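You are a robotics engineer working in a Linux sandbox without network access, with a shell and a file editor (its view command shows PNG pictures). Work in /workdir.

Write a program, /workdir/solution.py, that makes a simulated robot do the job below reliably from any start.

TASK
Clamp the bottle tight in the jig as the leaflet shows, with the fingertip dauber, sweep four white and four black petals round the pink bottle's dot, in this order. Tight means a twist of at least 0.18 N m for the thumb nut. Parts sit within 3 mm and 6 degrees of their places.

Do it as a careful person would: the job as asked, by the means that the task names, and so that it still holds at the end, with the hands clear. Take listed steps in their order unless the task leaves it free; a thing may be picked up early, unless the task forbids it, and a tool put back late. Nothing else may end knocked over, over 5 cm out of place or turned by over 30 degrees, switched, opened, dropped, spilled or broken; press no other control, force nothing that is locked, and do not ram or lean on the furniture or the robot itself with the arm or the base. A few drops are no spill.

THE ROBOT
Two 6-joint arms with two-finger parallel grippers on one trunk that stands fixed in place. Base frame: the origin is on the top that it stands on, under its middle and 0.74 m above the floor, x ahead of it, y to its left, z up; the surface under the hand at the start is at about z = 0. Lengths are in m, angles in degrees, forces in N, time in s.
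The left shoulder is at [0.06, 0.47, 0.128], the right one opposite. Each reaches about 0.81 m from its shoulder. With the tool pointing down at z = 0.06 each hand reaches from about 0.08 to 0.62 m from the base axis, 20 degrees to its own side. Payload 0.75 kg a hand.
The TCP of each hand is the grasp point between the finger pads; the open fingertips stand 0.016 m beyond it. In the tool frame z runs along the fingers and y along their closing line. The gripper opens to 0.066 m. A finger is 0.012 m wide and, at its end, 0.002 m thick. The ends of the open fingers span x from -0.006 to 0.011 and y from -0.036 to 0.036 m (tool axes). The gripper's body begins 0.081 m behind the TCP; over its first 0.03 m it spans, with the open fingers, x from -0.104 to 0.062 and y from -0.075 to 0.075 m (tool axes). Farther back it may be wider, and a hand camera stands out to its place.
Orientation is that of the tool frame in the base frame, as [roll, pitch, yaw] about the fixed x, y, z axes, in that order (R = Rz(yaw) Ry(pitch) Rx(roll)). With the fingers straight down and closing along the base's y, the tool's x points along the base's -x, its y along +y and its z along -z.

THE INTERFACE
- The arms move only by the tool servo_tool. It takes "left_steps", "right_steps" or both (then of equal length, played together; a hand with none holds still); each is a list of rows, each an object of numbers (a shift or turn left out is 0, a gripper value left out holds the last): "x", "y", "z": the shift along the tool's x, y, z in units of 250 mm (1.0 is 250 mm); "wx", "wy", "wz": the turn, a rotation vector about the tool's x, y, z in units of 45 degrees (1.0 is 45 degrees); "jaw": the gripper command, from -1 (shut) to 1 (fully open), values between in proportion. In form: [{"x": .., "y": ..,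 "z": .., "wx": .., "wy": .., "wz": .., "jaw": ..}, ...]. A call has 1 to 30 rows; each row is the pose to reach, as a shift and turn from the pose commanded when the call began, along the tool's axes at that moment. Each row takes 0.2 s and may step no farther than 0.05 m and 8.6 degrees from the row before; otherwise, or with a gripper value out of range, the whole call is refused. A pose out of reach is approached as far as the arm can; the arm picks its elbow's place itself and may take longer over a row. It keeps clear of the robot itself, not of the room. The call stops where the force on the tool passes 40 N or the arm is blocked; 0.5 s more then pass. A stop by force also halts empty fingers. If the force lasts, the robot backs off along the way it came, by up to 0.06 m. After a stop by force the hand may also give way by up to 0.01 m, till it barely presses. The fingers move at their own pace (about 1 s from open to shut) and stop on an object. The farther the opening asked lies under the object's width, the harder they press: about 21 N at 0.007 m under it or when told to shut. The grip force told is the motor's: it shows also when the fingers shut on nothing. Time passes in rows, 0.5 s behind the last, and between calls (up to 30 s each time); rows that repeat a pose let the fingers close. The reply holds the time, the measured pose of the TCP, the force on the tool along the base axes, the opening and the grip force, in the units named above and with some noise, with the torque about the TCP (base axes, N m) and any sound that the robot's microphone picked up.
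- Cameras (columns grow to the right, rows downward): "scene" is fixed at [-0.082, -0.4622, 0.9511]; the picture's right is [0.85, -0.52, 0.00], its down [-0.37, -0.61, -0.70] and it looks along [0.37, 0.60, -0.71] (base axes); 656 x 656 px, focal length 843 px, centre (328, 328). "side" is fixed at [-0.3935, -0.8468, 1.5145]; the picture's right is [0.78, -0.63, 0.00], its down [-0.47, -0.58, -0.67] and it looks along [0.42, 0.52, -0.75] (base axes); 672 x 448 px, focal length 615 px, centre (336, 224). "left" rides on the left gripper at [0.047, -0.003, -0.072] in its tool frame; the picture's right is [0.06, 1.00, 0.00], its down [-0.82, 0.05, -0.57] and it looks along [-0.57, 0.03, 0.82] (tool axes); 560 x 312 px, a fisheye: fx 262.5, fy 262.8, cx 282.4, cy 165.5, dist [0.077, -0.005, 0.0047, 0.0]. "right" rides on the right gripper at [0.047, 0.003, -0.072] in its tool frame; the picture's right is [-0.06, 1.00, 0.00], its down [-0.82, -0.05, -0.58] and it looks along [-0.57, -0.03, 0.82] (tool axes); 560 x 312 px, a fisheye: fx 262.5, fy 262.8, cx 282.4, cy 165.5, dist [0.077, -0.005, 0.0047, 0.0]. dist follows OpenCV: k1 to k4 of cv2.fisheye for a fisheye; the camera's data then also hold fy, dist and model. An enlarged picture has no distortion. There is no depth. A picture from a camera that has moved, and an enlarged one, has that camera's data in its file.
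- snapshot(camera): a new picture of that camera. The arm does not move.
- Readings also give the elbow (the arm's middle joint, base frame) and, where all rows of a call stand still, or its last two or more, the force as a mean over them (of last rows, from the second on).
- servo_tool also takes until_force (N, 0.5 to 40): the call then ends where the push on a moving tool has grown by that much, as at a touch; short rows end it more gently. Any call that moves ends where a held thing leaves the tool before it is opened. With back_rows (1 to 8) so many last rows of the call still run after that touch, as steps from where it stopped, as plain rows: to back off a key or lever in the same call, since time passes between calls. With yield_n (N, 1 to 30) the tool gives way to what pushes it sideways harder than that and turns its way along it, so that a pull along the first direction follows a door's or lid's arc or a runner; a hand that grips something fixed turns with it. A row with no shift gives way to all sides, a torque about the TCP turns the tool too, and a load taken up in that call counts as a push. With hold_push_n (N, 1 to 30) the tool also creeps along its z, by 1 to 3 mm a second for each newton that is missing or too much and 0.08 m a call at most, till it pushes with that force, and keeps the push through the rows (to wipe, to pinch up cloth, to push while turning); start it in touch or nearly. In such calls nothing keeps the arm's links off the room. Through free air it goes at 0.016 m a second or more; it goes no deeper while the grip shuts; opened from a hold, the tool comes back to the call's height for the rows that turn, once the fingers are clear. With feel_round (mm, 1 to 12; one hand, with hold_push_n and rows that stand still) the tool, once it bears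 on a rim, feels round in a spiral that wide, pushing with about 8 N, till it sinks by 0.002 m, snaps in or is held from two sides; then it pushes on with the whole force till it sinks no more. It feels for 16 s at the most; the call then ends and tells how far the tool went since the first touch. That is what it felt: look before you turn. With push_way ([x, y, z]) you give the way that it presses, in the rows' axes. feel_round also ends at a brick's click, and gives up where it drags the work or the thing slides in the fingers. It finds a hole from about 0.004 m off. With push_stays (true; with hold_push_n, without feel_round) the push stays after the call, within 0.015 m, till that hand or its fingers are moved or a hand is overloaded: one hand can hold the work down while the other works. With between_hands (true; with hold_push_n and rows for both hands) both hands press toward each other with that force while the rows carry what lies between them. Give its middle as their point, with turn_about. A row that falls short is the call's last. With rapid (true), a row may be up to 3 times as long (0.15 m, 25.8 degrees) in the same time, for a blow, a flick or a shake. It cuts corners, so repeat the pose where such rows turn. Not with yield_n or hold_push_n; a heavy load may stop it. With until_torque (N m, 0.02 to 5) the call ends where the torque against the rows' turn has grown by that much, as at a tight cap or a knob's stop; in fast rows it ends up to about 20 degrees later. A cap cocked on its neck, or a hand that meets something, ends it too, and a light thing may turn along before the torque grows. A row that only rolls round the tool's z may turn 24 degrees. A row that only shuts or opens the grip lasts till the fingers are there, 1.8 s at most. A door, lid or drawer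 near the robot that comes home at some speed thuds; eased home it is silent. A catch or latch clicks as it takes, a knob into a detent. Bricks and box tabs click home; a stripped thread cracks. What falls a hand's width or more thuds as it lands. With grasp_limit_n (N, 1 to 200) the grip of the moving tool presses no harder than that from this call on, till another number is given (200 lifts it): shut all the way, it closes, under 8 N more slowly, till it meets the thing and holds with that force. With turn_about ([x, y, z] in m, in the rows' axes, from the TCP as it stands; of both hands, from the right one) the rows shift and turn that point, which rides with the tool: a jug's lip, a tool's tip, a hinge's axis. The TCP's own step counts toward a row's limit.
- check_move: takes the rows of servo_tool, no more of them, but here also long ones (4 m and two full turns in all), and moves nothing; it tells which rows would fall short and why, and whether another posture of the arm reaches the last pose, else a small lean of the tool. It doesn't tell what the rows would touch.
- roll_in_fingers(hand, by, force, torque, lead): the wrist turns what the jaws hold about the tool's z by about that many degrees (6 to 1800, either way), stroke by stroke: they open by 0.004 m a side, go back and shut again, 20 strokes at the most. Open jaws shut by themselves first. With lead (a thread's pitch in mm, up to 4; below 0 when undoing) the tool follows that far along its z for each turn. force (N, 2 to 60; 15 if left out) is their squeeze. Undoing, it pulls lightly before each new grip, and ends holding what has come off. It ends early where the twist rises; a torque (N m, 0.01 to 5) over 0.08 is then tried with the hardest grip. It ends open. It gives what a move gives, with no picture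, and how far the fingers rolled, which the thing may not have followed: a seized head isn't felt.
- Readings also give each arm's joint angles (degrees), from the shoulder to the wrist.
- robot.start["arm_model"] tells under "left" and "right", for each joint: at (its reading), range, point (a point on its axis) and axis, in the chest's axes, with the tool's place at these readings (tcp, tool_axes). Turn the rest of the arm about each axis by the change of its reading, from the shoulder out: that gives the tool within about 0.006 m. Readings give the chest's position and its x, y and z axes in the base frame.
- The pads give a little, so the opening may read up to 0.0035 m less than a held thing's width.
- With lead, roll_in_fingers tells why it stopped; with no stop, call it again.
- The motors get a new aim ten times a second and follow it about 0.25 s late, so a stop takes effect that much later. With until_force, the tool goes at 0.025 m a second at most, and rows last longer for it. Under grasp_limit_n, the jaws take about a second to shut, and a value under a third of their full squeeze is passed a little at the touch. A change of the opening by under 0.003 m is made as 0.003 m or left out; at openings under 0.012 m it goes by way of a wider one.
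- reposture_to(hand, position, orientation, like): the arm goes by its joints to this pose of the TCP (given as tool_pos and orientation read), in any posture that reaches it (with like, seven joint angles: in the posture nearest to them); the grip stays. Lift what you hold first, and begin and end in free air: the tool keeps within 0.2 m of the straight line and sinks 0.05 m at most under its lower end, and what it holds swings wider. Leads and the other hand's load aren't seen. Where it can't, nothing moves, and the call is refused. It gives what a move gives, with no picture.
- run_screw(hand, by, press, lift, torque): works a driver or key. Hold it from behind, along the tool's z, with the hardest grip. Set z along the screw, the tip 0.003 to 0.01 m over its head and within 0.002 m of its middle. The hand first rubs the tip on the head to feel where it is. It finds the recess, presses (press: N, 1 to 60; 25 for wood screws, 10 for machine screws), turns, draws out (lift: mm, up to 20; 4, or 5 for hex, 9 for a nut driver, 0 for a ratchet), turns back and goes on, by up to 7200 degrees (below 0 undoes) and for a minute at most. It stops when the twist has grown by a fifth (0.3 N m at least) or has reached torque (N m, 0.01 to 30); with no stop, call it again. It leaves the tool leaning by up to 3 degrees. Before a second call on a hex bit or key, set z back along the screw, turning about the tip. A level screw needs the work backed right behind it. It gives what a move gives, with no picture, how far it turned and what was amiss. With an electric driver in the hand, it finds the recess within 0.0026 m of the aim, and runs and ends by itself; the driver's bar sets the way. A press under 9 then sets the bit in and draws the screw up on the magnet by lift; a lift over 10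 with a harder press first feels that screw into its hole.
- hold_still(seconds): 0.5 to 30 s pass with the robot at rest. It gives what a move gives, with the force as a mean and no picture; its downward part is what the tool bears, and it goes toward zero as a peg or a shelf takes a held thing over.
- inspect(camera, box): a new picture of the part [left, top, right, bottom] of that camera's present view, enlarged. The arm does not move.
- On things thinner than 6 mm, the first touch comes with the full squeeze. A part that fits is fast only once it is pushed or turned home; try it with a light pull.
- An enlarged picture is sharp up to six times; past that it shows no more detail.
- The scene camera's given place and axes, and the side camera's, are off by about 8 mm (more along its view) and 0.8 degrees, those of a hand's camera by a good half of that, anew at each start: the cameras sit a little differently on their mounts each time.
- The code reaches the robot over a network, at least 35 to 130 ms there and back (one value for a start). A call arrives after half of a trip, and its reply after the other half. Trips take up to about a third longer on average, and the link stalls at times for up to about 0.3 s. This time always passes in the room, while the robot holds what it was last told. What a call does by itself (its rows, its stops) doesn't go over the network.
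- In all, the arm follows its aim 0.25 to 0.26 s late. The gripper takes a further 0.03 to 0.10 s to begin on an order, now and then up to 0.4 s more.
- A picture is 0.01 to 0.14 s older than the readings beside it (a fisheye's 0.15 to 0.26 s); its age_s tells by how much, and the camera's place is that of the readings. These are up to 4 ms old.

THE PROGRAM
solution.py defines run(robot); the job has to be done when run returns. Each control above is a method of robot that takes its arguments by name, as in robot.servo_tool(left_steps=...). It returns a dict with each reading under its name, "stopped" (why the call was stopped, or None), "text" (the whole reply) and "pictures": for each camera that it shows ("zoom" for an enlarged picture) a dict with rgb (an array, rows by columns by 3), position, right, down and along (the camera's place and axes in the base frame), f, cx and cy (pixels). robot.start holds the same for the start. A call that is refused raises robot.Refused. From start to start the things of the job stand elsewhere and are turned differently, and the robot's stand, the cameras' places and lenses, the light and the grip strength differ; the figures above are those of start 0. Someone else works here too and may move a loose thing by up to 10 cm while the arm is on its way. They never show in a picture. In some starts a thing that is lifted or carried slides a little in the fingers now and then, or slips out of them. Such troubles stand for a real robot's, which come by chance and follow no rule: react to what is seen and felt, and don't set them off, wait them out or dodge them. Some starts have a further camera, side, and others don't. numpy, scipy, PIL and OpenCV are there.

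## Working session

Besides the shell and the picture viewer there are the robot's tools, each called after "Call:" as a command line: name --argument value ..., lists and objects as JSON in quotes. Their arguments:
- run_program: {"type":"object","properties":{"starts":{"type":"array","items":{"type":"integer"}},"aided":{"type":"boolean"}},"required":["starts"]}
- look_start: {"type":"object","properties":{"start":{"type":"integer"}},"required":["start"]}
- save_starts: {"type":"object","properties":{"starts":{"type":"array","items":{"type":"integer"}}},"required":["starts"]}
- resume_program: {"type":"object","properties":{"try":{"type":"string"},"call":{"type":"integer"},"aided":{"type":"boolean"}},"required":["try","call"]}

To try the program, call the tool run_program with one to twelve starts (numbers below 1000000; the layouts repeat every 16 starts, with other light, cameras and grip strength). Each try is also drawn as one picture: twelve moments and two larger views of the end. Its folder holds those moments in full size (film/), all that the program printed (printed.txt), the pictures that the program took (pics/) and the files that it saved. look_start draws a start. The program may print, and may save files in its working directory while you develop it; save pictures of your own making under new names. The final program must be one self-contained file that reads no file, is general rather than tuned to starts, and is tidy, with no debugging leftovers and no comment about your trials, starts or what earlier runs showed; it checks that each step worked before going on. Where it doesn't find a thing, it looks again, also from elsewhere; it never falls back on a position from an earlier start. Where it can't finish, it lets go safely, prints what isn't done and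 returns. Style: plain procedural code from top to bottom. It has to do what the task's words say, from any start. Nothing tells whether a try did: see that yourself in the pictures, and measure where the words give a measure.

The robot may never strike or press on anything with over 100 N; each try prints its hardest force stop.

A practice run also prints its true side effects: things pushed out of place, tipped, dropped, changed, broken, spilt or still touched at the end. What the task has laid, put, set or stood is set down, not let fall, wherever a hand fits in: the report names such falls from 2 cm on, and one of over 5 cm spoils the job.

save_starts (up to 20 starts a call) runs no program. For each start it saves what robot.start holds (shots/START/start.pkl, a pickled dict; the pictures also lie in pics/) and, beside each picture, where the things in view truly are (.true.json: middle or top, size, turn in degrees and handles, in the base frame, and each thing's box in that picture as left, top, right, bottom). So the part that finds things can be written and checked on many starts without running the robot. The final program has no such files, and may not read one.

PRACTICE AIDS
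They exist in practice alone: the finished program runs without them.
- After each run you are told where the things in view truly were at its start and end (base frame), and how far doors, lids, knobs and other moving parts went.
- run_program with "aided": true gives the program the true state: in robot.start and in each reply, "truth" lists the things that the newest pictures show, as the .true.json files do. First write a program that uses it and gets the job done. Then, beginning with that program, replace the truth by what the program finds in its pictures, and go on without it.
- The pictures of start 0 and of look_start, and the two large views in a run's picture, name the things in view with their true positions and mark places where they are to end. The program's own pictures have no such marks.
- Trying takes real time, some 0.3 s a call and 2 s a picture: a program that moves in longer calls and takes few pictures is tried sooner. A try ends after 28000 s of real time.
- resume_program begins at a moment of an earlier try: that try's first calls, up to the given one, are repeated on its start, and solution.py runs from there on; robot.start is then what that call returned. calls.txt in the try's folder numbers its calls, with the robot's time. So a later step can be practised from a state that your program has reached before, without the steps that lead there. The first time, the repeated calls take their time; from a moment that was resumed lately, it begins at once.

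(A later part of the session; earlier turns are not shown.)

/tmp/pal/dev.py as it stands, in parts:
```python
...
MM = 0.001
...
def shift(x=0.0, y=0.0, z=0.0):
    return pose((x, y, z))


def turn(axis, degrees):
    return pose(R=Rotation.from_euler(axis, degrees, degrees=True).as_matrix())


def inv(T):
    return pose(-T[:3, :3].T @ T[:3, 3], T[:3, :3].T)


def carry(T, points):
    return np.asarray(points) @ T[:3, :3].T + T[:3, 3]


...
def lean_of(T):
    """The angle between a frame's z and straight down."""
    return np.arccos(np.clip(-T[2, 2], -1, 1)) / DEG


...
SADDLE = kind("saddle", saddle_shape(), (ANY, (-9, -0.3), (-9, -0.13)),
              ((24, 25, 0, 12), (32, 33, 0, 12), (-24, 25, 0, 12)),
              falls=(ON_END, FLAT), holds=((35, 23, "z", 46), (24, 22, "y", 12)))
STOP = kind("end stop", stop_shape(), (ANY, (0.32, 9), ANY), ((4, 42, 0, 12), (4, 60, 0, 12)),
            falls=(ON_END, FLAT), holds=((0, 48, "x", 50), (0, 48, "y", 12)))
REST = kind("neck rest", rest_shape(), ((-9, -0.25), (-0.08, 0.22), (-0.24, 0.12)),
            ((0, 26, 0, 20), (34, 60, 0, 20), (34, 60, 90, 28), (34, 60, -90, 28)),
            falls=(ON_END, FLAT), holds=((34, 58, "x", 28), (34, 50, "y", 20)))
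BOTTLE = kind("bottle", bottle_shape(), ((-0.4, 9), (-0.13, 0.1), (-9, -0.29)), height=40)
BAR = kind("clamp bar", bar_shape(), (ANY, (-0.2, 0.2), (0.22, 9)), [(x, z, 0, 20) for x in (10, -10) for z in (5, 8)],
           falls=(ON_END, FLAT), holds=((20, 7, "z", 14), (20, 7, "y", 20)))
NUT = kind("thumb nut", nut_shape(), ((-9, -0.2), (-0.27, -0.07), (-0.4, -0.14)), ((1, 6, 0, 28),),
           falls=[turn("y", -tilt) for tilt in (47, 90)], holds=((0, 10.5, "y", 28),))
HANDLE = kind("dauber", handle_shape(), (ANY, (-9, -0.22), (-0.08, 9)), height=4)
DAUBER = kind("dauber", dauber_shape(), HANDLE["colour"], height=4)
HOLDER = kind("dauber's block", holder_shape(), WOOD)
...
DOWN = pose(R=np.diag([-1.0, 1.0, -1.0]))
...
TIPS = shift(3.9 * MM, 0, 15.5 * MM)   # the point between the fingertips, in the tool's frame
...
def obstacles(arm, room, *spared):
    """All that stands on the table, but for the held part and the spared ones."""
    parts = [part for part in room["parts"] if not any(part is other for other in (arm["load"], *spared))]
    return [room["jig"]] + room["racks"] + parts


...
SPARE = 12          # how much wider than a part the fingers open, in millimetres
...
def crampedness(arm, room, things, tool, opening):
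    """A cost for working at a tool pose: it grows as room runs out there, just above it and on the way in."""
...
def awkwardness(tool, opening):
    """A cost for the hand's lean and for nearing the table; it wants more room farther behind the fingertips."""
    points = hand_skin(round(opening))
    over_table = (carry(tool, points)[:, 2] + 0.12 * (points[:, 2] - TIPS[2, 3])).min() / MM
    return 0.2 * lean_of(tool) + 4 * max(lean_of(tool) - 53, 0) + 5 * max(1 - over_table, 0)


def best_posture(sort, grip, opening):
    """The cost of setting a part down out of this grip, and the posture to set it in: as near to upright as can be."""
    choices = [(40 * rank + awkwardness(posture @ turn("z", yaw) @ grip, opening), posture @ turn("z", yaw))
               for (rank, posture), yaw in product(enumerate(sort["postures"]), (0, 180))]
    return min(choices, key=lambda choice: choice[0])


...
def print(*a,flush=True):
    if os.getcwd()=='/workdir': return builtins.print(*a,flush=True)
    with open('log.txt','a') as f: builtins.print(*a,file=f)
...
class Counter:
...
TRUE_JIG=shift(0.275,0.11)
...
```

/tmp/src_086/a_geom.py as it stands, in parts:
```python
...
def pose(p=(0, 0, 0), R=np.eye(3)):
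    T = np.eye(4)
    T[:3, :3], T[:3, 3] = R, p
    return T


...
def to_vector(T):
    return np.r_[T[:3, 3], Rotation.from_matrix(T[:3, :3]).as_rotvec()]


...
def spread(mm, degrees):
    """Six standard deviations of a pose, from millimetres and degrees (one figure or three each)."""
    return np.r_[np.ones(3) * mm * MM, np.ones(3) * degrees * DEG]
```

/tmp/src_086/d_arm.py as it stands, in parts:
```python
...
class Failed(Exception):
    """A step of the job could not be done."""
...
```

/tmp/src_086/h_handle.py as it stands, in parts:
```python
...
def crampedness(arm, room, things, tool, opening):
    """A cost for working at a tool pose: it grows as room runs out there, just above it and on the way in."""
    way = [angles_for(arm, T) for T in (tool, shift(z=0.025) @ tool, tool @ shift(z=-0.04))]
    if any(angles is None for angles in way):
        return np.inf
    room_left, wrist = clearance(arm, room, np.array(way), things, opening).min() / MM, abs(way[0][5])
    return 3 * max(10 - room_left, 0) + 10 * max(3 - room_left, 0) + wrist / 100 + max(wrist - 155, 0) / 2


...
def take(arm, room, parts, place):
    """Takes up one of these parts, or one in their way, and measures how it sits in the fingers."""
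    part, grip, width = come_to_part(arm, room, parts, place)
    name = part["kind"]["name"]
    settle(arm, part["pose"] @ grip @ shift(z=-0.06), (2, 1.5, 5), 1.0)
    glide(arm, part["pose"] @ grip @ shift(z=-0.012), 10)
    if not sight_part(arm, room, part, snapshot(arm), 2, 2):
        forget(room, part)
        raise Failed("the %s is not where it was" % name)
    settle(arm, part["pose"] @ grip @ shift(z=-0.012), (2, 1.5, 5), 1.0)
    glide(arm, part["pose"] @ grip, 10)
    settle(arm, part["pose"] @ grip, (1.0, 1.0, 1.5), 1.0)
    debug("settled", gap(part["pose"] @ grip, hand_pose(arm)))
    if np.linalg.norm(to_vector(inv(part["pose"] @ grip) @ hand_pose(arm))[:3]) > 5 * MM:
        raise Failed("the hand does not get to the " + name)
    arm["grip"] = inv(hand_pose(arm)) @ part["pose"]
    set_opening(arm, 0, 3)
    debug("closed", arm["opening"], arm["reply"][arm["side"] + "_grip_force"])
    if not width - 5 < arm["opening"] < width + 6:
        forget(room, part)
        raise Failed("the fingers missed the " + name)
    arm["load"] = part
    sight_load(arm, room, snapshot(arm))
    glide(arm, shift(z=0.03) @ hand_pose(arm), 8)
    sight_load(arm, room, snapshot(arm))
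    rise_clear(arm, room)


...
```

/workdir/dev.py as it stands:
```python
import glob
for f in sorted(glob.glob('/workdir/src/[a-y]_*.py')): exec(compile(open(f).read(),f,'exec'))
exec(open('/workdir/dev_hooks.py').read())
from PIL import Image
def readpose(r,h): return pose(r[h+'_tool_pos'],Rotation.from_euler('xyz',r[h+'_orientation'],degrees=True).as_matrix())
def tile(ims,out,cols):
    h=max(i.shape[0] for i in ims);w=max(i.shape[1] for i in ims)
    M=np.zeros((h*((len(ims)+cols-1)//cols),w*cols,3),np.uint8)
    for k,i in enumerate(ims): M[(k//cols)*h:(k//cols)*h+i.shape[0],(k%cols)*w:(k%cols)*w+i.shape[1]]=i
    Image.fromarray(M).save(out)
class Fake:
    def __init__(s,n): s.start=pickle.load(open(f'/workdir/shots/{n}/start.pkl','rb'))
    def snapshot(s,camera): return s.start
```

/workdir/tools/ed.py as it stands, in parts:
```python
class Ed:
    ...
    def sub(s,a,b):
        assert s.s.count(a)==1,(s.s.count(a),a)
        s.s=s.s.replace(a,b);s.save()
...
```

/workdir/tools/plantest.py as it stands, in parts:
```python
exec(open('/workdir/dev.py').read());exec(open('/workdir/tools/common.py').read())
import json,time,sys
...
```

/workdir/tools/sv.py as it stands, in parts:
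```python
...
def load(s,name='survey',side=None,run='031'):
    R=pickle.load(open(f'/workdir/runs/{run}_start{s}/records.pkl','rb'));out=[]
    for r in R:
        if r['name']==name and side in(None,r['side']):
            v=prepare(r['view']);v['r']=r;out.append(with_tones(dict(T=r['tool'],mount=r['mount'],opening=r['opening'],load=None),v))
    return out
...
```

View /tmp/v/n.png

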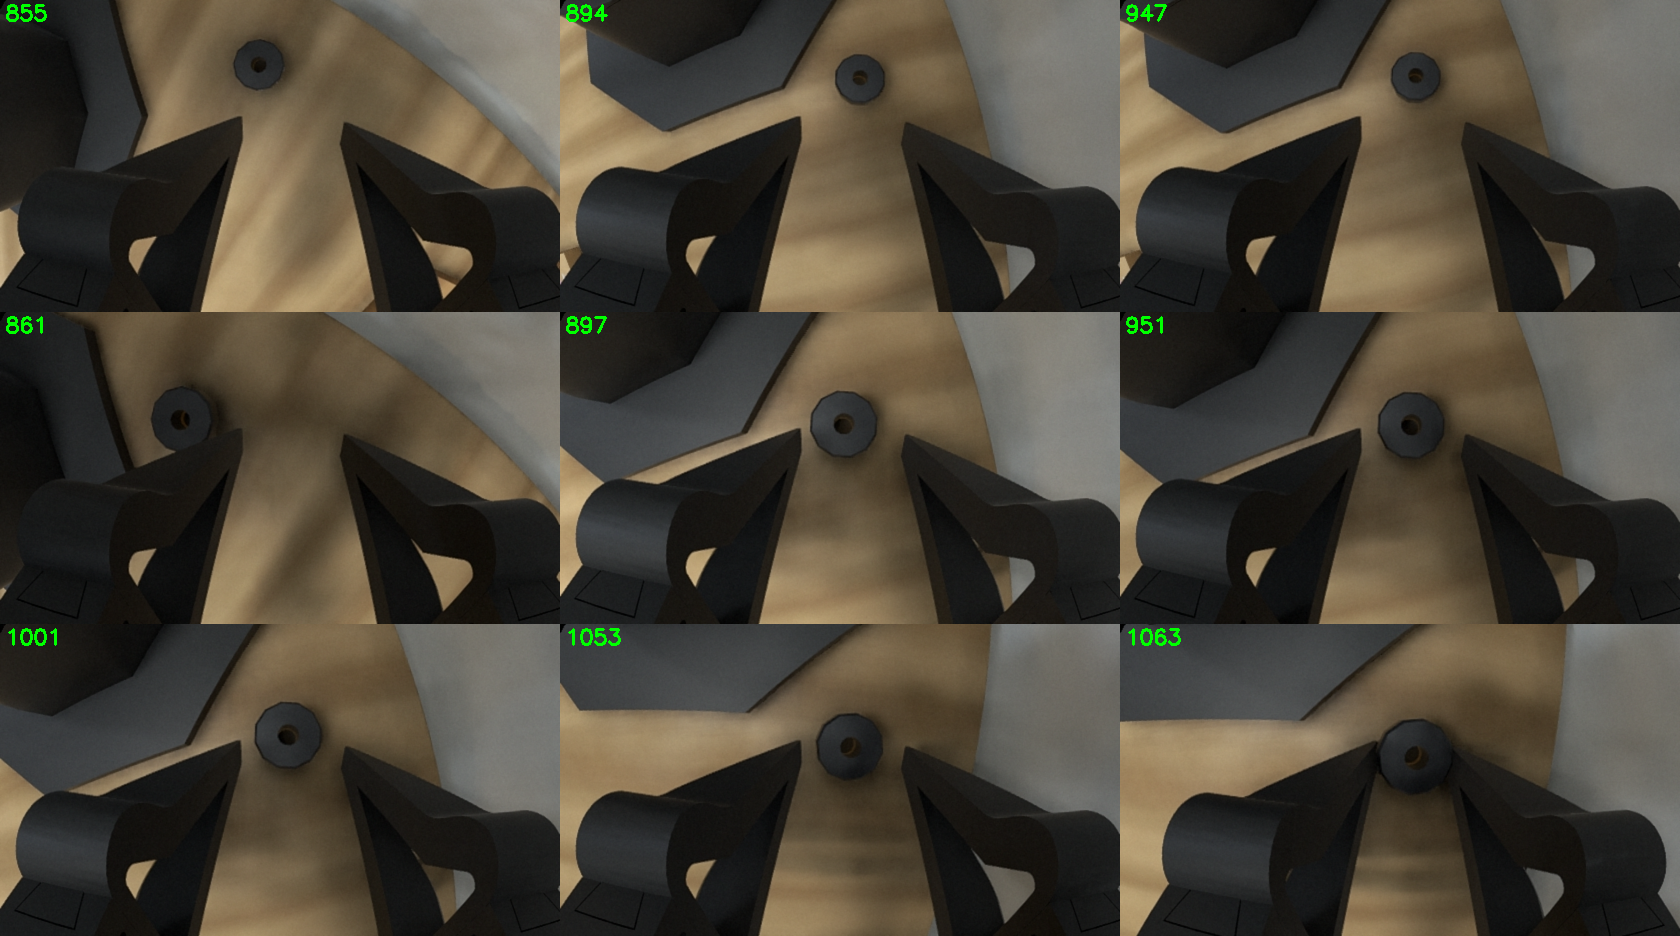

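```bash
cd /workdir; grep -n "^SADDLE\|^STOP\|^REST\|^BAR\|^NUT" -A5 src/b_shapes.py | cut -c1-170; grep -n "def saddle_shape" -A14 src/b_shapes.py; grep -n "def kind" -A22 src/b_shapes.py; grep -n "def new_arm" -A22 src/d_arm.py; grep -n "def settle" -A26 src/*.py | cut -d- -f3-; ls runs/*/state_0[5-9].pkl | grep -E "start(56|40|24|8|104)/" | tail
```

```text
196:SADDLE = kind("saddle", saddle_shape(), (ANY, (-9, -0.3), (-9, -0.13)),
197-              ((24, 25, 0, 12), (32, 33, 0, 12), (-24, 25, 0, 12)),
198-              falls=(ON_END, FLAT), holds=((35, 23, "z", 46), (24, 22, "y", 12)))
199:STOP = kind("end stop", stop_shape(), (ANY, (0.32, 9), ANY), ((4, 42, 0, 12), (4, 60, 0, 12)),
200-            falls=(ON_END, FLAT), holds=((0, 48, "x", 50), (0, 48, "y", 12)))
201:REST = kind("neck rest", rest_shape(), ((-9, -0.25), (-0.08, 0.22), (-0.24, 0.12)),
202-            ((0, 26, 0, 20), (34, 60, 0, 20), (34, 60, 90, 28), (34, 60, -90, 28)),
203-            falls=(ON_END, FLAT), holds=((34, 58, "x", 28), (34, 50, "y", 20)))
204-BOTTLE = kind("bottle", bottle_shape(), ((-0.4, 9), (-0.13, 0.1), (-9, -0.29)), height=40)
205:BAR = kind("clamp bar", bar_shape(), (ANY, (-0.2, 0.2), (0.22, 9)), [(x, z, 0, 20) for x in (10, -10) for z in (5, 8)],
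206-           falls=(ON_END, FLAT), holds=((20, 7, "z", 14), (20, 7, "y", 20)))
207:NUT = kind("thumb nut", nut_shape(), ((-9, -0.2), (-0.27, -0.07), (-0.4, -0.14)), ((1, 6, 0, 28),),
208-           falls=[turn("y", -tilt) for tilt in (47, 90)], holds=((0, 10.5, "y", 28),))
209-HANDLE = kind("dauber", handle_shape(), (ANY, (-9, -0.22), (-0.08, 9)), height=4)
210-DAUBER = kind("dauber", dauber_shape(), HANDLE["colour"], height=4)
211-HOLDER = kind("dauber's block", holder_shape(), WOOD)
103:def saddle_shape():
104-    profile = [(-40, 0), (40, 0), (40, 45.5), (30, 45.5), (0, 15.5), (-30, 45.5), (-40, 45.5)]
105-    halves = [slab([(-side, 0), (40 * side, 0), (40 * side, 45.5), (30 * side, 45.5), (-side, 14.5)], 12)
106-              for side in (1, -1)]
107-    return shape(plate_edges(profile, 11.8), halves, tint=TEAL)
108-
109-
110-def stop_shape():
111-    arc = [(14 + 11 * np.cos(a), 67 + 11 * np.sin(a)) for a in np.linspace(0, np.pi / 2, 4)]
112-    profile = [(-25, 0), (25, 0)] + arc + [(-x, z) for x, z in arc[::-1]]
113-    corners = [lathe((x, 0, 67), (0, 1, 0), ((-5.5, 11), (5.5, 11)), 0.7) for x in (14, -14)]
114-    return shape(plate_edges(profile, 11.8, smooth=range(2, 10)), [slab(profile, 12)], corners, RED)
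115-
116-
117-def rest_shape():
172:def kind(name, shape_of_part, colour, grips=(), height=0.0, falls=(), holds=()):
173-    """A sort of part.
174-
175-    colour gives the ranges of its lightness, redness and yellowness, as logarithms and beside the table's wood.
176-    A grip is a place (x, z) on the part for the fingertips, the turn of their closing line from the
177-    part's y, and the width that they close on. height is that of the part's origin over the table.
178-    falls are the turns in which it may come to rest when it drops, the nearest to upright first, and holds are
179-    the grips for standing it up again: a place (x, z), the part's axis along the closing line, and the width.
180-    """
181-    points = skin(shape_of_part["solids"], 8)
182-    middle = pose(-(points.min(0) + points.max(0)) / 2)
183-    postures = [shift(z=-carry(fall @ middle, points)[:, 2].min()) @ fall @ middle for fall in falls]
184-    return {"name": name, "shape": shape_of_part, "skin": points, "colour": colour, "grips": grips, "holds": holds,
185-            "postures": [shift(z=height * MM)] + postures}
186-
187-
188-def has_fallen(part):
189-    return lean_of(part["pose"]) < 160
190-
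191-
192-ON_END, FLAT = turn("y", -90), turn("x", 90)
193-ANY = (-9, 9)
194-WOOD, PAPER = (ANY, (-0.07, 0.25), (-0.12, 0.2)), ((-0.45, 9), (-0.26, -0.07), (-0.31, -0.13))
18:def new_arm(robot, side):
19-    first = robot.start
20-    arm = {"robot": robot, "side": side, "model": first["arm_model"][side], "errors": np.zeros(len(ERROR_SPREAD)),
21-           "error_doubt": np.diag(ERROR_SPREAD ** 2), "sightings": [], "fix": np.zeros(6), "load": None,
22-           "chest": pose(first["chest position"], np.array(first["chest axes"]).T)}
23-    note(arm, first)
24-    arm["mount"] = inv(arm["read"]) @ prepare(first["pictures"][side])["told"]
25-    arm["home"] = arm["angles"]
26-    arm["foot"] = carry(arm["chest"], arm["model"]["point"][0]) * [1, 1, 0]
27-    return arm
28-
29-
30-def note(arm, reply):
31-    side = arm["side"]
32-    arm["reply"] = reply
33-    arm["read"] = pose(reply[side + "_tool_pos"],
34-                       Rotation.from_euler("xyz", reply[side + "_orientation"], degrees=True).as_matrix())
35-    arm["angles"] = np.array(reply[side + "_joint angles"])[JOINTS]
36-    arm["opening"] = reply[side + "_opening"] / MM
37-    arm["force"] = np.array(reply.get(side + "_mean force", reply[side + "_force"]))
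38-    return reply
39-
40-
src/d_arm.py:180:def settle(arm, target, mm=(1.0, 1.0, 2.0), degrees=0.7, tries=12, point=np.eye(4)):
    """Nudges a point that rides with the tool to a true pose; the joints stick, so it takes many small steps."""
    for count in range(tries + 1):
        now = hand_pose(arm) @ point
        gap = np.r_[target[:3, 3] - now[:3, 3], to_vector(target @ inv(now))[3:]]
        if (np.abs(to_vector(inv(target) @ now)) <= spread(np.array(mm), np.array(degrees))).all():
            return True
        if count < tries:
            gap *= np.r_[0.55, 0.55, 0.8, 0.5, 0.5, 0.5] if count else 0.8
            aim = pose(now[:3, 3] + gap[:3], Rotation.from_rotvec(gap[3:]).as_matrix() @ now[:3, :3])
            glide(arm, aim @ inv(point), rest=0)
    return False


def set_opening(arm, millimetres, rows=1, **options):
    jaw = float(np.clip(2 * millimetres / FULL_OPENING - 1, -1, 1))
    return play(arm, [{"jaw": jaw}] * rows, **options)

runs/065_start56/state_05.pkl
runs/065_start56/state_06.pkl
runs/065_start56/state_07.pkl
runs/065_start56/state_08.pkl
runs/065_start56/state_09.pkl
runs/071_start104/state_05.pkl
runs/071_start104/state_06.pkl
runs/071_start104/state_07.pkl
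runs/071_start104/state_08.pkl
runs/071_start104/state_09.pkl
```

```bash
cd /workdir; grep "=====" runs/071_start104/log.txt | head -12; cat src/[a-y]_*.py dev_hooks.py tools/common.py > /tmp/pal/dev.py; cat > /tmp/pal/rt.py <<'E'
import sys,pickle,time; sys.path.insert(0,'/tmp/pal')
import dev; from dev import *
st=pickle.load(open('/workdir/runs/071_start104/state_08.pkl','rb'))
kinds={(k['name'],len(k['skin'])):k for k in(SADDLE,STOP,REST,BOTTLE,BAR,NUT,HOLDER,HANDLE,DAUBER)}
arm,room=st['left'],st['room']
for p in room['parts']:
    p['kind']=kinds.get((p['kind']['name'],len(p['kind']['skin'])),NUT);p['shape']=p['kind']['shape']
F=room['jig']['pose']@inv(TRUE_JIG)
for p in room['parts']: print(p['kind']['name'],(inv(F)@p['pose'])[:3,3].round(3),p.get('fitted'))
for w in room['walls']+room['racks']:
    for b in w['shape']['solids']:
        c=carry(inv(F)@w['pose'],b['corners']); print('solid',(c.min(0)*1e3).round(),(c.max(0)*1e3).round())
part=[p for p in room['parts'] if p['kind'] is SADDLE and not p.get('fitted')][-1]
room['parts']=[p for p in room['parts'] if not (p['kind'] is STOP and (inv(F)@p['pose'])[1,3]>0.45)]
def grips(sort,lying,holds,cant):
    closing_lines, choices = {"x": turn("z", 90), "y": np.eye(4), "z": turn("x", 90)}, []
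    for (x, z, axis, width), yaw, side, pitch in product(holds, (0, 180), (0, 180), np.arange(0, 360, 7.5)):
        place = turn("z", yaw) @ shift(x * MM, 0, z * MM)
        tips = place @ closing_lines[axis] @ turn("z", side) @ turn("y", pitch) @ DOWN @ turn("x",cant)
        if lean_of(lying @ tips) < 62 and abs((lying @ tips)[2, 1]) < 0.35:
            for depth in (6, 2):
                grip = tips @ shift(z=depth * MM) @ inv(TIPS)
                sight = 0.15 * lean_of(lying @ grip @ turn("y", -35))
                cost = awkwardness(lying @ grip, width + SPARE) + best_posture(sort, grip, width + SPARE)[0]
                choices.append((cost + sight + 6 - depth, grip, width,depth))
    return sorted(choices, key=lambda choice: choice[0])
for yaw in (-17,163):
  part['pose']=F@shift(0.467,0.56)@turn('z',yaw)@SADDLE['postures'][2]
  things=obstacles(arm,room,part)
  for holds in (((35,23,'z',46),),((0,11,'z',21.5),)):
    for cant in (0,8,-8,15,-15,20,-20):
        best=(999,)
        for cost,grip,width,depth in grips(SADDLE,part['pose'],holds,cant):
            if cost>180: break
            cr=max(crampedness(arm, room, things, part["pose"] @ grip @ shift(z=back), width + SPARE) for back in (0, -0.03))
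            if cost+2*cr<best[0]:
                T=part['pose']@grip; tipz=[carry(T@TIPS,[0,s*(width+SPARE)/2*MM,0])[2]*1e3 for s in (1,-1)]
                best=(round(cost+2*cr),round(cost),round(cr),round(lean_of(T)),depth,np.round(tipz,1),round(lean_of(best_posture(SADDLE,grip,width+SPARE)[1])))
        print(yaw,holds,cant,best)
E
time timeout 280 python3 /tmp/pal/rt.py
```

```text
===== 1 calibrate_on_jig attempt 0 call 1 t 0.0
===== 2 look_round  attempt 0 call 24 t 59.6
===== 3 go_home attempt 0 call 34 t 76.8
===== 4 calibrate_on_jig attempt 0 call 35 t 81.9
===== 5 look_round  attempt 0 call 61 t 144.1
===== 6 find_loose    attempt 0 call 81 t 173.2
===== 7 fit_part saddle (0, -105, 6.0) 12 attempt 0 call 81 t 173.2
===== 8 fit_part saddle (0, -15, 6.0) 12 attempt 0 call 136 t 261.0
===== 9 fit_part end stop (0, -154, 6.0) 12 attempt 0 call 196 t 342.9
===== 10 fit_part end stop (0, 154, 6.0) 12 attempt 0 call 260 t 416.7
===== 11 fit_part neck rest (0, 90, 18.0) 105 attempt 0 call 307 t 468.3
===== 12 fit_bottle attempt 0 call 425 t 581.5
bottle [0.43 0.1  0.04] None
end stop [0.43 0.49 0.  ] None
end stop [0.43 0.39 0.  ] None
saddle [0.28 0.01 0.01] True
saddle [ 0.48  0.56 -0.  ] None
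clamp bar [ 0.29  0.56 -0.  ] None
neck rest [ 0.29  0.39 -0.  ] None
thumb nut [0.35 0.06 0.  ] None
thumb nut [0.08 0.33 0.  ] None
solid [-599.  628.  -10.] [1002.  996. 1000.]
solid [-599.  581.  250.] [1002.  996. 1000.]
solid [-301.  -76.  -10.] [ 69.  65. 400.]
solid [ 719. -812.    0.] [ 997. -691.  280.]
solid [ 690. -698.    0.] [ 997. -667.  280.]
solid [ 660. -674.    0.] [ 997. -643.  280.]
solid [ 627. -650.    0.] [ 997. -619.  280.]
solid [ 597. -626.    0.] [ 997. -595.  280.]
solid [ 564. -602.    0.] [ 997. -571.  280.]
solid [ 531. -578.    0.] [ 997. -547.  280.]
solid [ 525. -554.    0.] [999. -73. 280.]
solid [512. -80.  -0.] [1000.  236.  280.]
solid [510. 229.  -0.] [1000.  344.  280.]
solid [519. 337.  -0.] [1000.  368.  280.]
solid [591. 361.  -0.] [1001.  623.  280.]
solid [796. 616.  -0.] [1002.  793.  280.]
solid [380. 310.  -0.] [480. 510.  14.]
-17 ((35, 23, 'z', 46),) 0 (123, 102, 11, 23, 2, array([4.2, 4.2]), 90)
-17 ((35, 23, 'z', 46),) 8 (142, 103, 20, 8, 2, array([-0. ,  8.1]), 90)
-17 ((35, 23, 'z', 46),) -8 (135, 103, 16, 8, 2, array([ 8.1, -0. ]), 90)
-17 ((35, 23, 'z', 46),) 15 (192, 140, 26, 15, 2, array([-3.4, 11.6]), 90)
-17 ((35, 23, 'z', 46),) -15 (179, 140, 19, 15, 2, array([11.6, -3.4]), 90)
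-17 ((35, 23, 'z', 46),) 20 (293, 148, 72, 36, 2, array([-4.2, 13. ]), 90)
-17 ((35, 23, 'z', 46),) -20 (255, 166, 44, 20, 2, array([14. , -5.8]), 90)
-17 ((0, 11, 'z', 21.5),) 0 (427, 106, 161, 30, 2, array([4.3, 4.3]), 90)
-17 ((0, 11, 'z', 21.5),) 8 (143, 119, 12, 31, 2, array([2.3, 6.3]), 90)
-17 ((0, 11, 'z', 21.5),) -8 (178, 99, 40, 17, 2, array([6.3, 1.8]), 90)
-17 ((0, 11, 'z', 21.5),) 15 (152, 117, 18, 17, 2, array([-0.2,  8.4]), 90)
-17 ((0, 11, 'z', 21.5),) -15 (132, 109, 12, 15, 2, array([ 8.4, -0.3]), 90)
-17 ((0, 11, 'z', 21.5),) 20 (173, 125, 24, 20, 2, array([-1.6,  9.8]), 90)
-17 ((0, 11, 'z', 21.5),) -20 (153, 125, 14, 20, 2, array([ 9.8, -1.6]), 90)
163 ((35, 23, 'z', 46),) 0 (126, 102, 12, 23, 2, array([4.2, 4.2]), 90)
163 ((35, 23, 'z', 46),) 8 (142, 103, 20, 8, 2, array([-0. ,  8.1]), 90)
163 ((35, 23, 'z', 46),) -8 (135, 103, 16, 8, 2, array([ 8.1, -0. ]), 90)
163 ((35, 23, 'z', 46),) 15 (191, 140, 26, 15, 2, array([-3.4, 11.6]), 90)
163 ((35, 23, 'z', 46),) -15 (179, 140, 19, 15, 2, array([11.6, -3.4]), 90)
163 ((35, 23, 'z', 46),) 20 (280, 148, 66, 36, 2, array([-4.2, 13. ]), 90)
163 ((35, 23, 'z', 46),) -20 (255, 166, 44, 20, 2, array([14. , -5.8]), 90)
163 ((0, 11, 'z', 21.5),) 0 (108, 93, 8, 15, 2, array([4.1, 4.1]), 90)
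163 ((0, 11, 'z', 21.5),) 8 (107, 93, 7, 11, 2, array([1.7, 6.3]), 90)
163 ((0, 11, 'z', 21.5),) -8 (110, 95, 8, 11, 2, array([6.3, 1.7]), 90)
163 ((0, 11, 'z', 21.5),) 15 (145, 112, 16, 33, 2, array([0.6, 8.1]), 90)
163 ((0, 11, 'z', 21.5),) -15 (124, 93, 15, 40, 2, array([7.9, 1. ]), 90)
163 ((0, 11, 'z', 21.5),) 20 (174, 95, 40, 42, 2, array([-0. ,  9.1]), 90)
163 ((0, 11, 'z', 21.5),) -20 (164, 125, 20, 20, 2, array([ 9.8, -1.6]), 90)
real	2m5.860s
user	2m5.540s
sys	0m0.083s
```

```bash
cd /workdir; python3 - <<'E'
import sys; sys.path.insert(0,'/workdir/tools')
from ed import Ed
Ed('d_arm.py').sub('''"chest": pose(first["chest position"]''','''"balked": [], "chest": pose(first["chest position"]''')
e=Ed('h_handle.py')
e.sub('''    """A cost for working at a tool pose: it grows as room runs out there, just above it and on the way in."""
''','''    """A cost for working at a tool pose: it grows as room runs out there, just above it and on the way in.

    It is higher near the poses that the hand has failed to get to.
    """
''')
e.sub('''    return 3 * max(10 - room_left, 0) + 10 * max(3 - room_left, 0) + wrist / 100 + max(wrist - 155, 0) / 2
''','''    misses = sum((np.abs(to_vector(inv(tool) @ balked)) < spread(15, 15)).all() for balked in arm["balked"])
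    return 3 * max(10 - room_left, 0) + 10 * max(3 - room_left, 0) + wrist / 100 + max(wrist - 155, 0) / 2 + 20 * misses
''')
e.sub('''        raise Failed("the hand does not get to the " + name)
''','''        arm["balked"].append(part["pose"] @ grip)
        raise Failed("the hand does not get to the " + name)
''')
E
grep -n "def spread" -A4 src/a_geom.py; grep -n "def find_walls" -A48 src/g_find.py src/g_survey.py | cut -d- -f3-; ./build.sh tools/common.py
```

```text
65:def spread(mm, degrees):
66-    """Six standard deviations of a pose, from millimetres and degrees (one figure or three each)."""
67-    return np.r_[np.ones(3) * mm * MM, np.ones(3) * degrees * DEG]
68-
src/g_survey.py:60:def find_walls(views):
    """The robot's trunk and, where the wood ends in something pale, the wall at the left and the cards at the back."""
    paper, wood = (share(views, [of_colour(view, colour) for view in views], level(0)) for colour in (PAPER, WOOD))
    votes = paper - 3 * (wood > 0.5)
    back, left = (np.cumsum(np.flip(votes, axis), axis) for axis in (1, 0))
    walled = left.max(0) > 20
    wall = np.median(MAP_Y[::-1, 0][left.argmax(0)][walled]) / MM if walled.sum() > 30 else 900.0
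    solids = [block((-600, 1000), (wall - margin, 1000), (z, 1000)) for margin, z in ((0, -10), (47, 250))]
    trunk = ((70, -10), (70, 90), (0, 400), (-300, -10), (-300, 400))
    solids.append(solid([(x, y, z) for x, z in trunk for y in (-70, 70)]))
    ys = MAP_Y[:, 0] / MM
    feet = np.where((back.max(1) > 5) & (ys < wall - 10), MAP_X[0, ::-1][back.argmax(1)], MAP_X.max()) / MM
    feet, first = grey_opening(median_filter(feet, 9), 61), 0
    for k in range(8, len(feet)):
        if k == len(feet) - 1 or (k - first >= 8 and np.ptp(feet[first:k + 1]) > 7):
            foot = feet[first:k].min() - 2
            solids.append(solid([(x, y, z) for x, z in ((foot, 0), (foot + 65, 280), (1000, 0), (1000, 280))
                                 for y in (ys[first] - 3, ys[k] + 3)]))
            first = k
    return [placed(shape([], solids), np.eye(4))]


def refine(views, thing, blockers):
    """Fits a standing thing's edges in each view that shows it, and takes their middle. Returns how many agree."""
    poses = []
    for view in views:
        camera, hiding = view["camera"], view["blockers"] + blockers
        seen = placed(thing["shape"], thing["pose"], (7, 7, 0), (1, 1, 5))
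        facing_eye = ~hidden(camera[:3, 3], carry(seen["pose"], outline(seen, camera[:3, 3])[:, :3]), [seen])
        if len(visible_edges(view, camera, seen, hiding)) > 0.7 * facing_eye.sum():
            if locate(view, camera, [seen], hiding)["match"] > 0.75:
                poses.append(to_vector(inv(thing["pose"]) @ seen["pose"]))
    if not poses:
        return 0
    middle = np.median(poses, 0)
    thing["pose"] = thing["pose"] @ from_vector(middle * [1, 1, 0, 0, 0, 1])
    return (np.linalg.norm((poses - middle)[:, :3], axis=1) < 4 * MM).sum()


def covers(thing, points, margin):
    """Which points lie over a thing, within a margin."""
    corners = carry(thing["pose"], np.concatenate([body["corners"] for body in thing["shape"]["solids"]]))
    sides = ConvexHull(corners[:, :2]).equations
    return (points[..., :2] @ sides[:, :2].T + sides[:, 2]).max(-1) < margin


def find_rack(arm, room, views):
    rack = placed(rack_shape(), find_flat(views, rack_shape(), open_table(arm, room)))
    return [rack] if refine(views, rack, []) else []
```

Call:
resume_program --try "086_start1416" --call 0

```text
refused: call: 1 to 298 in that try
```

```bash
cd /workdir; cp solution.py /tmp/debug_087.py; cp /tmp/solution_086.py solution.py; ls runs | tail -2
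```

```text
086_start1586
086_start1605
```

Call:
save_starts --starts '[1416]'

```text
shots/1416: start.pkl, pics/000_scene.true.json, pics/000_right.true.json, pics/000_left.true.json, pics/000_side.true.json
```

```bash
cd /workdir; head -4 runs/086_start1416/calls.txt; cp /tmp/debug_087.py solution.py; cat >> solution.py <<'E'

_run=run
def run(robot):
    c=Counter(robot); c.start=pickle.load(open('/workdir/shots/1416/start.pkl','rb')); c.start.pop('truth',None)
    _run(c)
E
ls shots/1416
```

```text
1 0.1 s snapshot
2 11.1 s servo_tool
3 12.7 s servo_tool
4 12.7 s snapshot
pics
start.pkl
```

Call:
resume_program --try "086_start1416" --call 1

```text
start 1416: the program ran to its end; ended at 2251 s after 1713 calls; force stops 0; side effects: none; picture: runs/088_start1416/film.png
truly, at the start (base frame, m): bottle saddle middle [0.156, 0.187, 0.023], turned -94.0 degrees; end stop middle [0.43, 0.485, 0.043], turned -90.0 degrees; bottle saddle middle [0.477, 0.555, 0.023], turned -106.0 degrees; end stop middle [0.43, 0.385, 0.043], turned -90.0 degrees; neck rest middle [0.292, 0.385, 0.037], turned -86.0 degrees; clamp bar middle [0.29, 0.554, 0.007], turned -53.0 degrees; pink bottle middle [0.43, 0.1, 0.04], turned 0.0 degrees; thumb nut middle [0.078, 0.33, 0.009], turned -169.0 degrees; thumb nut middle [0.351, 0.058, 0.009], turned -117.0 degrees; fingertip dauber middle [0.432, -0.125, 0.05], turned -90.0 degrees; drying rack middle [0.28, -0.285, 0.014], turned -90.0 degrees; resin palette middle [0.429, -0.293, 0.008], turned 75.0 degrees; jig leaflet middle [0.609, 0.132, 0.133], turned -89.0 degrees; drying rack leaflet middle [0.624, -0.335, 0.133], turned -90.0 degrees
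truly, at the end (base frame, m): bottle saddle middle [0.275, 0.005, 0.029], turned -90.0 degrees; end stop middle [0.275, -0.044, 0.045], turned -90.0 degrees; bottle saddle middle [0.275, 0.095, 0.029], turned -90.0 degrees; end stop middle [0.275, 0.264, 0.045], turned -90.0 degrees; neck rest middle [0.276, 0.2, 0.055], turned -90.0 degrees; clamp bar middle [0.276, 0.2, 0.099], turned -90.0 degrees; pink bottle middle [0.275, 0.11, 0.073], turned 0.0 degrees; thumb nut middle [0.311, 0.2, 0.115], turned -110.0 degrees; thumb nut middle [0.239, 0.2, 0.115], turned -40.0 degrees; fingertip dauber middle [0.428, -0.124, 0.05], turned -90.0 degrees; drying rack middle [0.28, -0.285, 0.014], turned -90.0 degrees; resin palette middle [0.433, -0.291, 0.008], turned 75.0 degrees; jig leaflet middle [0.609, 0.132, 0.133], turned -89.0 degrees; drying rack leaflet middle [0.624, -0.335, 0.133], turned -90.0 degrees
```

```bash
cd /workdir; cp /tmp/solution_086.py solution.py; R=runs/$(ls runs | tail -1); echo $R; grep -v "^  " $R/log.txt | cut -c1-170 | tail -70
```

```text
runs/088_start1416
jig match 0.89 of 84 [ 0.02 -0.07 -0.08 -0.07 -0.07 -0.18]
tip -0.8954415 -0.10672305
allowance [ 0.68  1.37 -0.  ]
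lean 9 57.9
leads [-9.31 -8.98 -9.97 -9.14 -9.12]
load match 0.96 of 130 [ 0.14 -0.01 -0.14 -0.05  1.05  0.03] dauber tinge 1.00
load match 0.97 of 130 [-0.01  0.   -0.03 -0.    0.06  0.  ] dauber tinge 1.00
jig match 0.87 of 82 [-0.14 -0.01 -0.26 -0.03 -0.07  0.01]
petal change -0.36579427 -0.0064659063
===== 32 paint_petal black 13.3 140 40 attempt 0 call 1546 t 2073.9
tip angle 23.578544965026985
load match 0.98 of 130 [-0.05 -0.02 -0.06 -0.01  0.19  0.01] dauber tinge 1.00
load match 0.98 of 130 [-0.01 -0.   -0.    0.    0.02 -0.  ] dauber tinge 1.00
jig match 0.00 of 0 [ 0.  0. -0.  0.  0.  0.]
lean 9 31.1
leads [-1.45 -1.32 -1.73 -1.2  -1.64]
dip [ 1.69  1.2  -3.3 ]
load match 0.96 of 130 [ 0.2   0.03 -0.07  0.03  0.18 -0.03] dauber tinge 1.00
load match 0.96 of 130 [ 0.    0.   -0.01 -0.    0.    0.  ] dauber tinge 1.00
jig match 0.98 of 131 [ 0.41  0.25  0.53  0.18  0.06 -0.08]
bottle match 0.98 of 117 [ 0.95 -0.4   0.47  0.   -0.09  0.05] bottle tinge 0.82
SLIDE -0.9525478549353428
load match 0.95 of 130 [-0.03 -0.02  0.04  0.01  0.03 -0.  ] dauber tinge 1.00
load match 0.95 of 130 [ 0.01 -0.    0.   -0.   -0.02  0.  ] dauber tinge 1.00
jig match 0.89 of 81 [-0.05 -0.03 -0.07 -0.02 -0.05 -0.01]
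tip -0.90062666 -0.09920073
allowance [ 0.72  1.45 -0.  ]
lean 9 55.0
leads [ -8.32  -8.97  -9.33 -10.01  -9.53]
load match 0.93 of 134 [ 0.24  0.02 -0.1  -0.01  2.51  0.  ] dauber tinge 1.00
load match 0.95 of 134 [-0.07  0.   -0.07  0.    0.3  -0.  ] dauber tinge 1.00
jig match 0.91 of 82 [-0.1   0.06 -0.23 -0.06 -0.03 -0.02]
petal change -0.3922193 -0.0029027867
===== 33 paint_petal black 13.3 220 320 attempt 0 call 1596 t 2130.7
tip angle 24.495538858290896
load match 0.97 of 134 [-0.04 -0.01  0.01 -0.04  0.02  0.02] dauber tinge 1.00
load match 0.98 of 134 [ 0.   -0.    0.   -0.   -0.01  0.  ] dauber tinge 1.00
jig match 0.00 of 0 [ 0. -0. -0.  0.  0. -0.]
lean 7.124999999999999 26.4
leads [5.76 5.92 5.57 5.21 4.54]
dip [ 3.35  0.01 -3.78]
load match 0.96 of 135 [ 0.11  0.02 -0.03  0.05  0.43 -0.03] dauber tinge 1.00
load match 0.96 of 135 [-0.   -0.    0.    0.    0.02 -0.  ] dauber tinge 1.00
jig match 0.96 of 132 [ 0.37  0.64  0.48  0.01  0.05 -0.2 ]
bottle match 0.97 of 113 [ 0.73 -0.26  0.43  0.   -0.08  0.04] bottle tinge 0.82
SLIDE -0.7307521046886617
load match 0.95 of 135 [-0.13  0.02 -0.08 -0.01  0.48  0.  ] dauber tinge 1.00
load match 0.95 of 135 [-0.02  0.   -0.02 -0.    0.05  0.  ] dauber tinge 1.00
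jig match 0.90 of 84 [ 0.21 -0.07 -0.21  0.05  0.01 -0.1 ]
tip -0.8698863 -0.107159086
allowance [ 0.74  1.51 -0.  ]
lean 9 49.3
leads [-9.59 -9.31 -8.63 -9.37 -8.7 ]
way with 0 vias; gaps [19.67 20.  ]
load match 0.94 of 135 [ 0.   -0.02 -0.09  0.11  0.19 -0.07] dauber tinge 1.00
load match 0.94 of 135 [-0.   -0.   -0.01  0.    0.01 -0.  ] dauber tinge 1.00
jig match 0.87 of 82 [-0.12 -0.08 -0.15 -0.06 -0.09 -0.1 ]
petal change -0.42419755 -0.00891849
===== 34 put_dauber_back attempt 0 call 1647 t 2188.4
dauber's block match 0.96 of 76 [-1.23 -0.94 -0.7  -0.08  0.01  0.23] dauber's block tinge 1.00
load match 0.96 of 135 [-0.02  0.03  0.05 -0.11 -0.02  0.06] dauber tinge 1.00
dauber's block match 0.95 of 76 [ 0.24  0.14 -0.17 -0.05 -0.03 -0.05] dauber's block tinge 1.00
load match 0.96 of 135 [-0.04 -0.01 -0.11  0.    0.16  0.  ] dauber tinge 1.00
dauber's block match 0.97 of 101 [-0.01 -0.23 -0.95 -0.07  0.18 -0.16] dauber's block tinge 1.00
eased [-1.18  0.26  1.34 -0.06  0.3  -0.03] [-1.  -0.3  9. ]
jig match 0.99 of 137 [-0.07  0.03  0.2  -0.01 -0.08  0.02]
dauber match 0.98 of 83 [-3.63  1.27 -2.41  4.14 -0.68  0.  ] dauber tinge 1.00
===== 35 go_home attempt 0 call 1712 t 2245.1
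The bottle is clamped and the petals are painted.
===== END call 1713 t 2251.0
```

```bash
cd /workdir; R=runs/088_start1416; grep -n "=====\|Trouble\|^righting\|^grasp\|set aside" $R/log.txt | cut -c1-170 | head -60; ls $R | head -50 | tr '\n' ' '
```

```text
2:===== 1 calibrate_on_jig attempt 0 call 1 t 0.0
12:===== 2 look_round  attempt 0 call 24 t 50.1
18:===== 3 go_home attempt 0 call 34 t 66.1
19:===== 4 calibrate_on_jig attempt 0 call 35 t 71.0
29:===== 5 look_round  attempt 0 call 61 t 133.0
40:===== 6 find_loose    attempt 0 call 81 t 161.4
57:===== 7 fit_part saddle (0, -105, 6.0) 12 attempt 0 call 81 t 161.4
58:grasp [-118.93   76.93  175.71] 1.3 0 (0, 0, 0)
59:grasp [202.8  445.75 164.24] 22.1 180 (1, -10, 0)
93:===== 8 fit_part saddle (0, -15, 6.0) 12 attempt 0 call 126 t 233.6
94:grasp [202.8  445.75 -15.76] 22.1 0 (1, -10, 0)
110:Trouble: the left arm stopped in row 4 (left hand): the held thing left the tool
132:===== 9 fit_part saddle (0, -15, 6.0) 12 attempt 1 call 183 t 320.9
133:righting [249.51 396.14  11.52  20.95 112.48 108.83] 135.3 46 (np.float64(9.75577462364192), np.float64(15.000000000000018))
149:set aside at [-171.47   74.75    0.     -0.      0.    -33.42] 89.99999999999999 15.687231194495908
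156:righting [-157.99   92.96    6.     87.2   -26.22  -26.22] 72.2 46 (np.float64(37.5), np.float64(52.5))
172:set aside at [-99.67  55.77   0.    -0.     0.    68.58] 89.99999999999999 51.72685277057626
179:righting [-90.15  74.91  40.    52.83 -78.3   52.83] 19.0 12 (np.float64(37.499999999999986), np.float64(52.5))
195:set aside at [-118.95    5.86    0.      0.      0.    152.58] 0.0 54.27493037602463
204:grasp [-117.05    5.63  152.42] 1.0 0 (0, 0, 0)
240:===== 10 fit_part end stop (0, -154, 6.0) 12 attempt 0 call 349 t 577.9
241:grasp [ 155.39  275.38 -179.03] 0.7 0 (0, 0, 0)
242:grasp [ 155.93  376.13 -178.95] 0.7 0 (0, 0, 0)
275:===== 11 fit_part end stop (0, 154, 6.0) 12 attempt 0 call 400 t 637.6
276:grasp [ 155.39  275.38 -179.03] 0.5 0 (0, 0, 0)
327:set aside at [-149.15  101.19    0.     -0.      0.     17.58] 0.0 20.98372552334695
334:Trouble: the end stop does not go into its place
353:===== 12 fit_part end stop (0, 154, 6.0) 12 attempt 1 call 507 t 788.6
354:grasp [-156.33   96.81   17.77] 1.3 0 (0, 0, 0)
387:===== 13 fit_part neck rest (0, 90, 18.0) 105 attempt 0 call 564 t 883.3
388:grasp [  16.85  275.65 -175.46] 2.3 0 (1, 0, 0)
422:===== 14 fit_bottle attempt 0 call 664 t 982.8
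440:Trouble: the left arm stopped in row 22 (left hand): the held thing left the tool
454:===== 15 fit_bottle attempt 1 call 716 t 1062.1
459:===== 16 fit_part clamp bar (0, 90, 92) 31 attempt 0 call 719 t 1086.0
460:grasp [  14.65  444.98 -144.  ] 15.7 0 (1, -20, 0)
493:===== 17 fit_part thumb nut (-36, 90, 113) 10 attempt 0 call 782 t 1153.6
494:grasp [-196.68  220.43  122.58] 4.1 330 (0, 20, 0)
495:grasp [ 76.37 -51.28  29.56] 3.4 330 (0, -10, 0)
532:Trouble: the thumb nut does not sit right
545:===== 18 fit_part thumb nut (-36, 90, 113) 10 attempt 1 call 884 t 1270.4
550:===== 19 fasten  attempt 0 call 886 t 1279.6
594:===== 20 fit_part thumb nut (36, 90, 113) 10 attempt 0 call 995 t 1420.3
595:grasp [-197.07  221.07  133.05] 4.1 330 (0, 20, 0)
636:Trouble: the thumb nut does not sit right
647:===== 21 fit_part thumb nut (36, 90, 113) 10 attempt 1 call 1085 t 1521.8
652:===== 22 fasten  attempt 0 call 1087 t 1525.8
696:===== 23 fasten  attempt 0 call 1191 t 1664.9
705:===== 24 go_home attempt 0 call 1217 t 1692.9
706:===== 25 find_tools attempt 0 call 1218 t 1696.1
714:===== 26 paint_petal white 15.3 -5 95 attempt 0 call 1228 t 1709.0
789:===== 27 paint_petal white 15.3 185 85 attempt 0 call 1298 t 1794.2
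843:===== 28 paint_petal white 15.3 175 275 attempt 0 call 1346 t 1849.3
896:===== 29 paint_petal white 15.3 5 -95 attempt 0 call 1394 t 1904.2
953:===== 30 paint_petal black 13.3 -50 50 attempt 0 call 1444 t 1960.6
1010:===== 31 paint_petal black 13.3 130 230 attempt 0 call 1497 t 2018.8
1064:===== 32 paint_petal black 13.3 140 40 attempt 0 call 1546 t 2073.9
1119:===== 33 paint_petal black 13.3 220 320 attempt 0 call 1596 t 2130.7
1176:===== 34 put_dauber_back attempt 0 call 1647 t 2188.4
1193:===== 35 go_home attempt 0 call 1712 t 2245.1
calls.txt film film.png k001_part.jpg k002_part.jpg k003_load.jpg k004_load.jpg k005_load.jpg k006_load.jpg k007_both.jpg k008_load.jpg k009_both.jpg k010_load.jpg k011_both.jpg k012_part.jpg k013_part.jpg k014_part.jpg k015_load.jpg k016_load.jpg k017_part.jpg k018_part.jpg k019_load.jpg k020_load.jpg k021_load.jpg k022_load.jpg k023_load.jpg k024_part.jpg k025_part.jpg k026_load.jpg k027_load.jpg k028_load.jpg k029_load.jpg k030_load.jpg k031_part.jpg k032_part.jpg k033_load.jpg k034_load.jpg k035_load.jpg k036_load.jpg k037_part.jpg k038_part.jpg k039_load.jpg k040_load.jpg k041_load.jpg k042_load.jpg k043_both.jpg k044_load.jpg k045_both.jpg k046_load.jpg k047_both.jpg 
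```

```bash
cd /workdir; cat src/[a-y]_*.py dev_hooks.py tools/common.py > /tmp/pal/dev.py; sed -e "s#071_start104/state_08#088_start1416/state_08#" -e "s/for cant in (0,8,-8,15,-15,20,-20)/for cant in (0,8,-8,15,-15)/" -e "s/for yaw in (-17,163):/for yaw in (-17,163):/" /tmp/pal/rt.py > /tmp/pal/rt2.py; timeout 280 python3 /tmp/pal/rt2.py; python3 - <<'E'
import cv2,numpy as np,glob,os,json
R='/workdir/runs/086_start1416/pics/'
ims=[]
for f in sorted(glob.glob(R+'*_left.png')):
    k=int(os.path.basename(f).split('_')[0])
    if k<292: continue
    j=json.load(open(f[:-3]+'json')); d=np.array([0.467,0.56,0])-j['position']; d/=np.linalg.norm(d)
    if d@j['along']>0.75:
        im=cv2.imread(f); cv2.putText(im,str(k),(5,20),0,0.7,(0,255,0),2); ims.append(im)
ims=(ims+[ims[0]*0]*6)[:6]
cv2.imwrite('/tmp/v/n.png',np.vstack([np.hstack(ims[i:i+3]) for i in (0,3)]))
E
```

```text
bottle [0.43 0.1  0.04] None
end stop [0.43 0.49 0.  ] None
end stop [0.43 0.39 0.  ] None
saddle [0.28 0.01 0.01] True
saddle [ 0.48  0.56 -0.  ] None
clamp bar [0.29 0.56 0.  ] None
neck rest [0.29 0.39 0.  ] None
thumb nut [0.35 0.06 0.  ] None
thumb nut [0.08 0.33 0.  ] None
solid [-618.  619.  -10.] [ 986.  999. 1000.]
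solid [-618.  572.  250.] [ 986.  999. 1000.]
solid [-309.  -84.  -10.] [ 63.  59. 400.]
solid [ 725. -807.    0.] [1000. -693.  280.]
solid [ 695. -702.    0.] [ 999. -669.  280.]
solid [ 665. -679.    0.] [ 999. -645.  280.]
solid [ 634. -655.    0.] [ 999. -621.  280.]
solid [ 604. -631.    0.] [ 998. -597.  280.]
solid [ 574. -608.    0.] [ 998. -573.  280.]
solid [ 544. -584.    0.] [ 998. -549.  280.]
solid [ 528. -560.    0.] [ 998. -525.  280.]
solid [ 521. -536.    0.] [997. -66. 280.]
solid [511. -77.  -0.] [993. 351. 280.]
solid [579. 341.  -0.] [989. 375. 280.]
solid [589. 365.  -0.] [988. 627. 280.]
solid [598. 617.  -0.] [986. 651. 280.]
solid [779. 643.  -0.] [986. 801. 280.]
solid [380. 310.  -0.] [480. 510.  14.]
-17 ((35, 23, 'z', 46),) 0 (135, 102, 17, 22, 2, array([4.2, 4.2]), 90)
-17 ((35, 23, 'z', 46),) 8 (142, 103, 20, 8, 2, array([-0. ,  8.1]), 90)
-17 ((35, 23, 'z', 46),) -8 (135, 103, 16, 8, 2, array([ 8.1, -0. ]), 90)
-17 ((35, 23, 'z', 46),) 15 (192, 140, 26, 15, 2, array([-3.4, 11.6]), 90)
-17 ((35, 23, 'z', 46),) -15 (179, 140, 19, 15, 2, array([11.6, -3.4]), 90)
-17 ((0, 11, 'z', 21.5),) 0 (388, 106, 141, 30, 2, array([4.3, 4.3]), 90)
-17 ((0, 11, 'z', 21.5),) 8 (143, 119, 12, 31, 2, array([2.3, 6.3]), 90)
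-17 ((0, 11, 'z', 21.5),) -8 (145, 99, 23, 17, 2, array([6.3, 1.8]), 90)
-17 ((0, 11, 'z', 21.5),) 15 (152, 117, 18, 17, 2, array([-0.2,  8.4]), 90)
-17 ((0, 11, 'z', 21.5),) -15 (129, 109, 10, 15, 2, array([ 8.4, -0.3]), 90)
163 ((35, 23, 'z', 46),) 0 (136, 102, 17, 22, 2, array([4.2, 4.2]), 90)
163 ((35, 23, 'z', 46),) 8 (142, 103, 19, 8, 2, array([-0. ,  8.1]), 90)
163 ((35, 23, 'z', 46),) -8 (134, 103, 16, 8, 2, array([ 8.1, -0. ]), 90)
163 ((35, 23, 'z', 46),) 15 (191, 140, 26, 15, 2, array([-3.4, 11.6]), 90)
163 ((35, 23, 'z', 46),) -15 (179, 140, 19, 15, 2, array([11.6, -3.4]), 90)
163 ((0, 11, 'z', 21.5),) 0 (107, 93, 7, 15, 2, array([4.1, 4.1]), 90)
163 ((0, 11, 'z', 21.5),) 8 (107, 93, 7, 11, 2, array([1.7, 6.3]), 90)
163 ((0, 11, 'z', 21.5),) -8 (110, 95, 8, 11, 2, array([6.3, 1.7]), 90)
163 ((0, 11, 'z', 21.5),) 15 (145, 112, 16, 33, 2, array([0.6, 8.1]), 90)
163 ((0, 11, 'z', 21.5),) -15 (124, 93, 15, 40, 2, array([7.9, 1. ]), 90)
```

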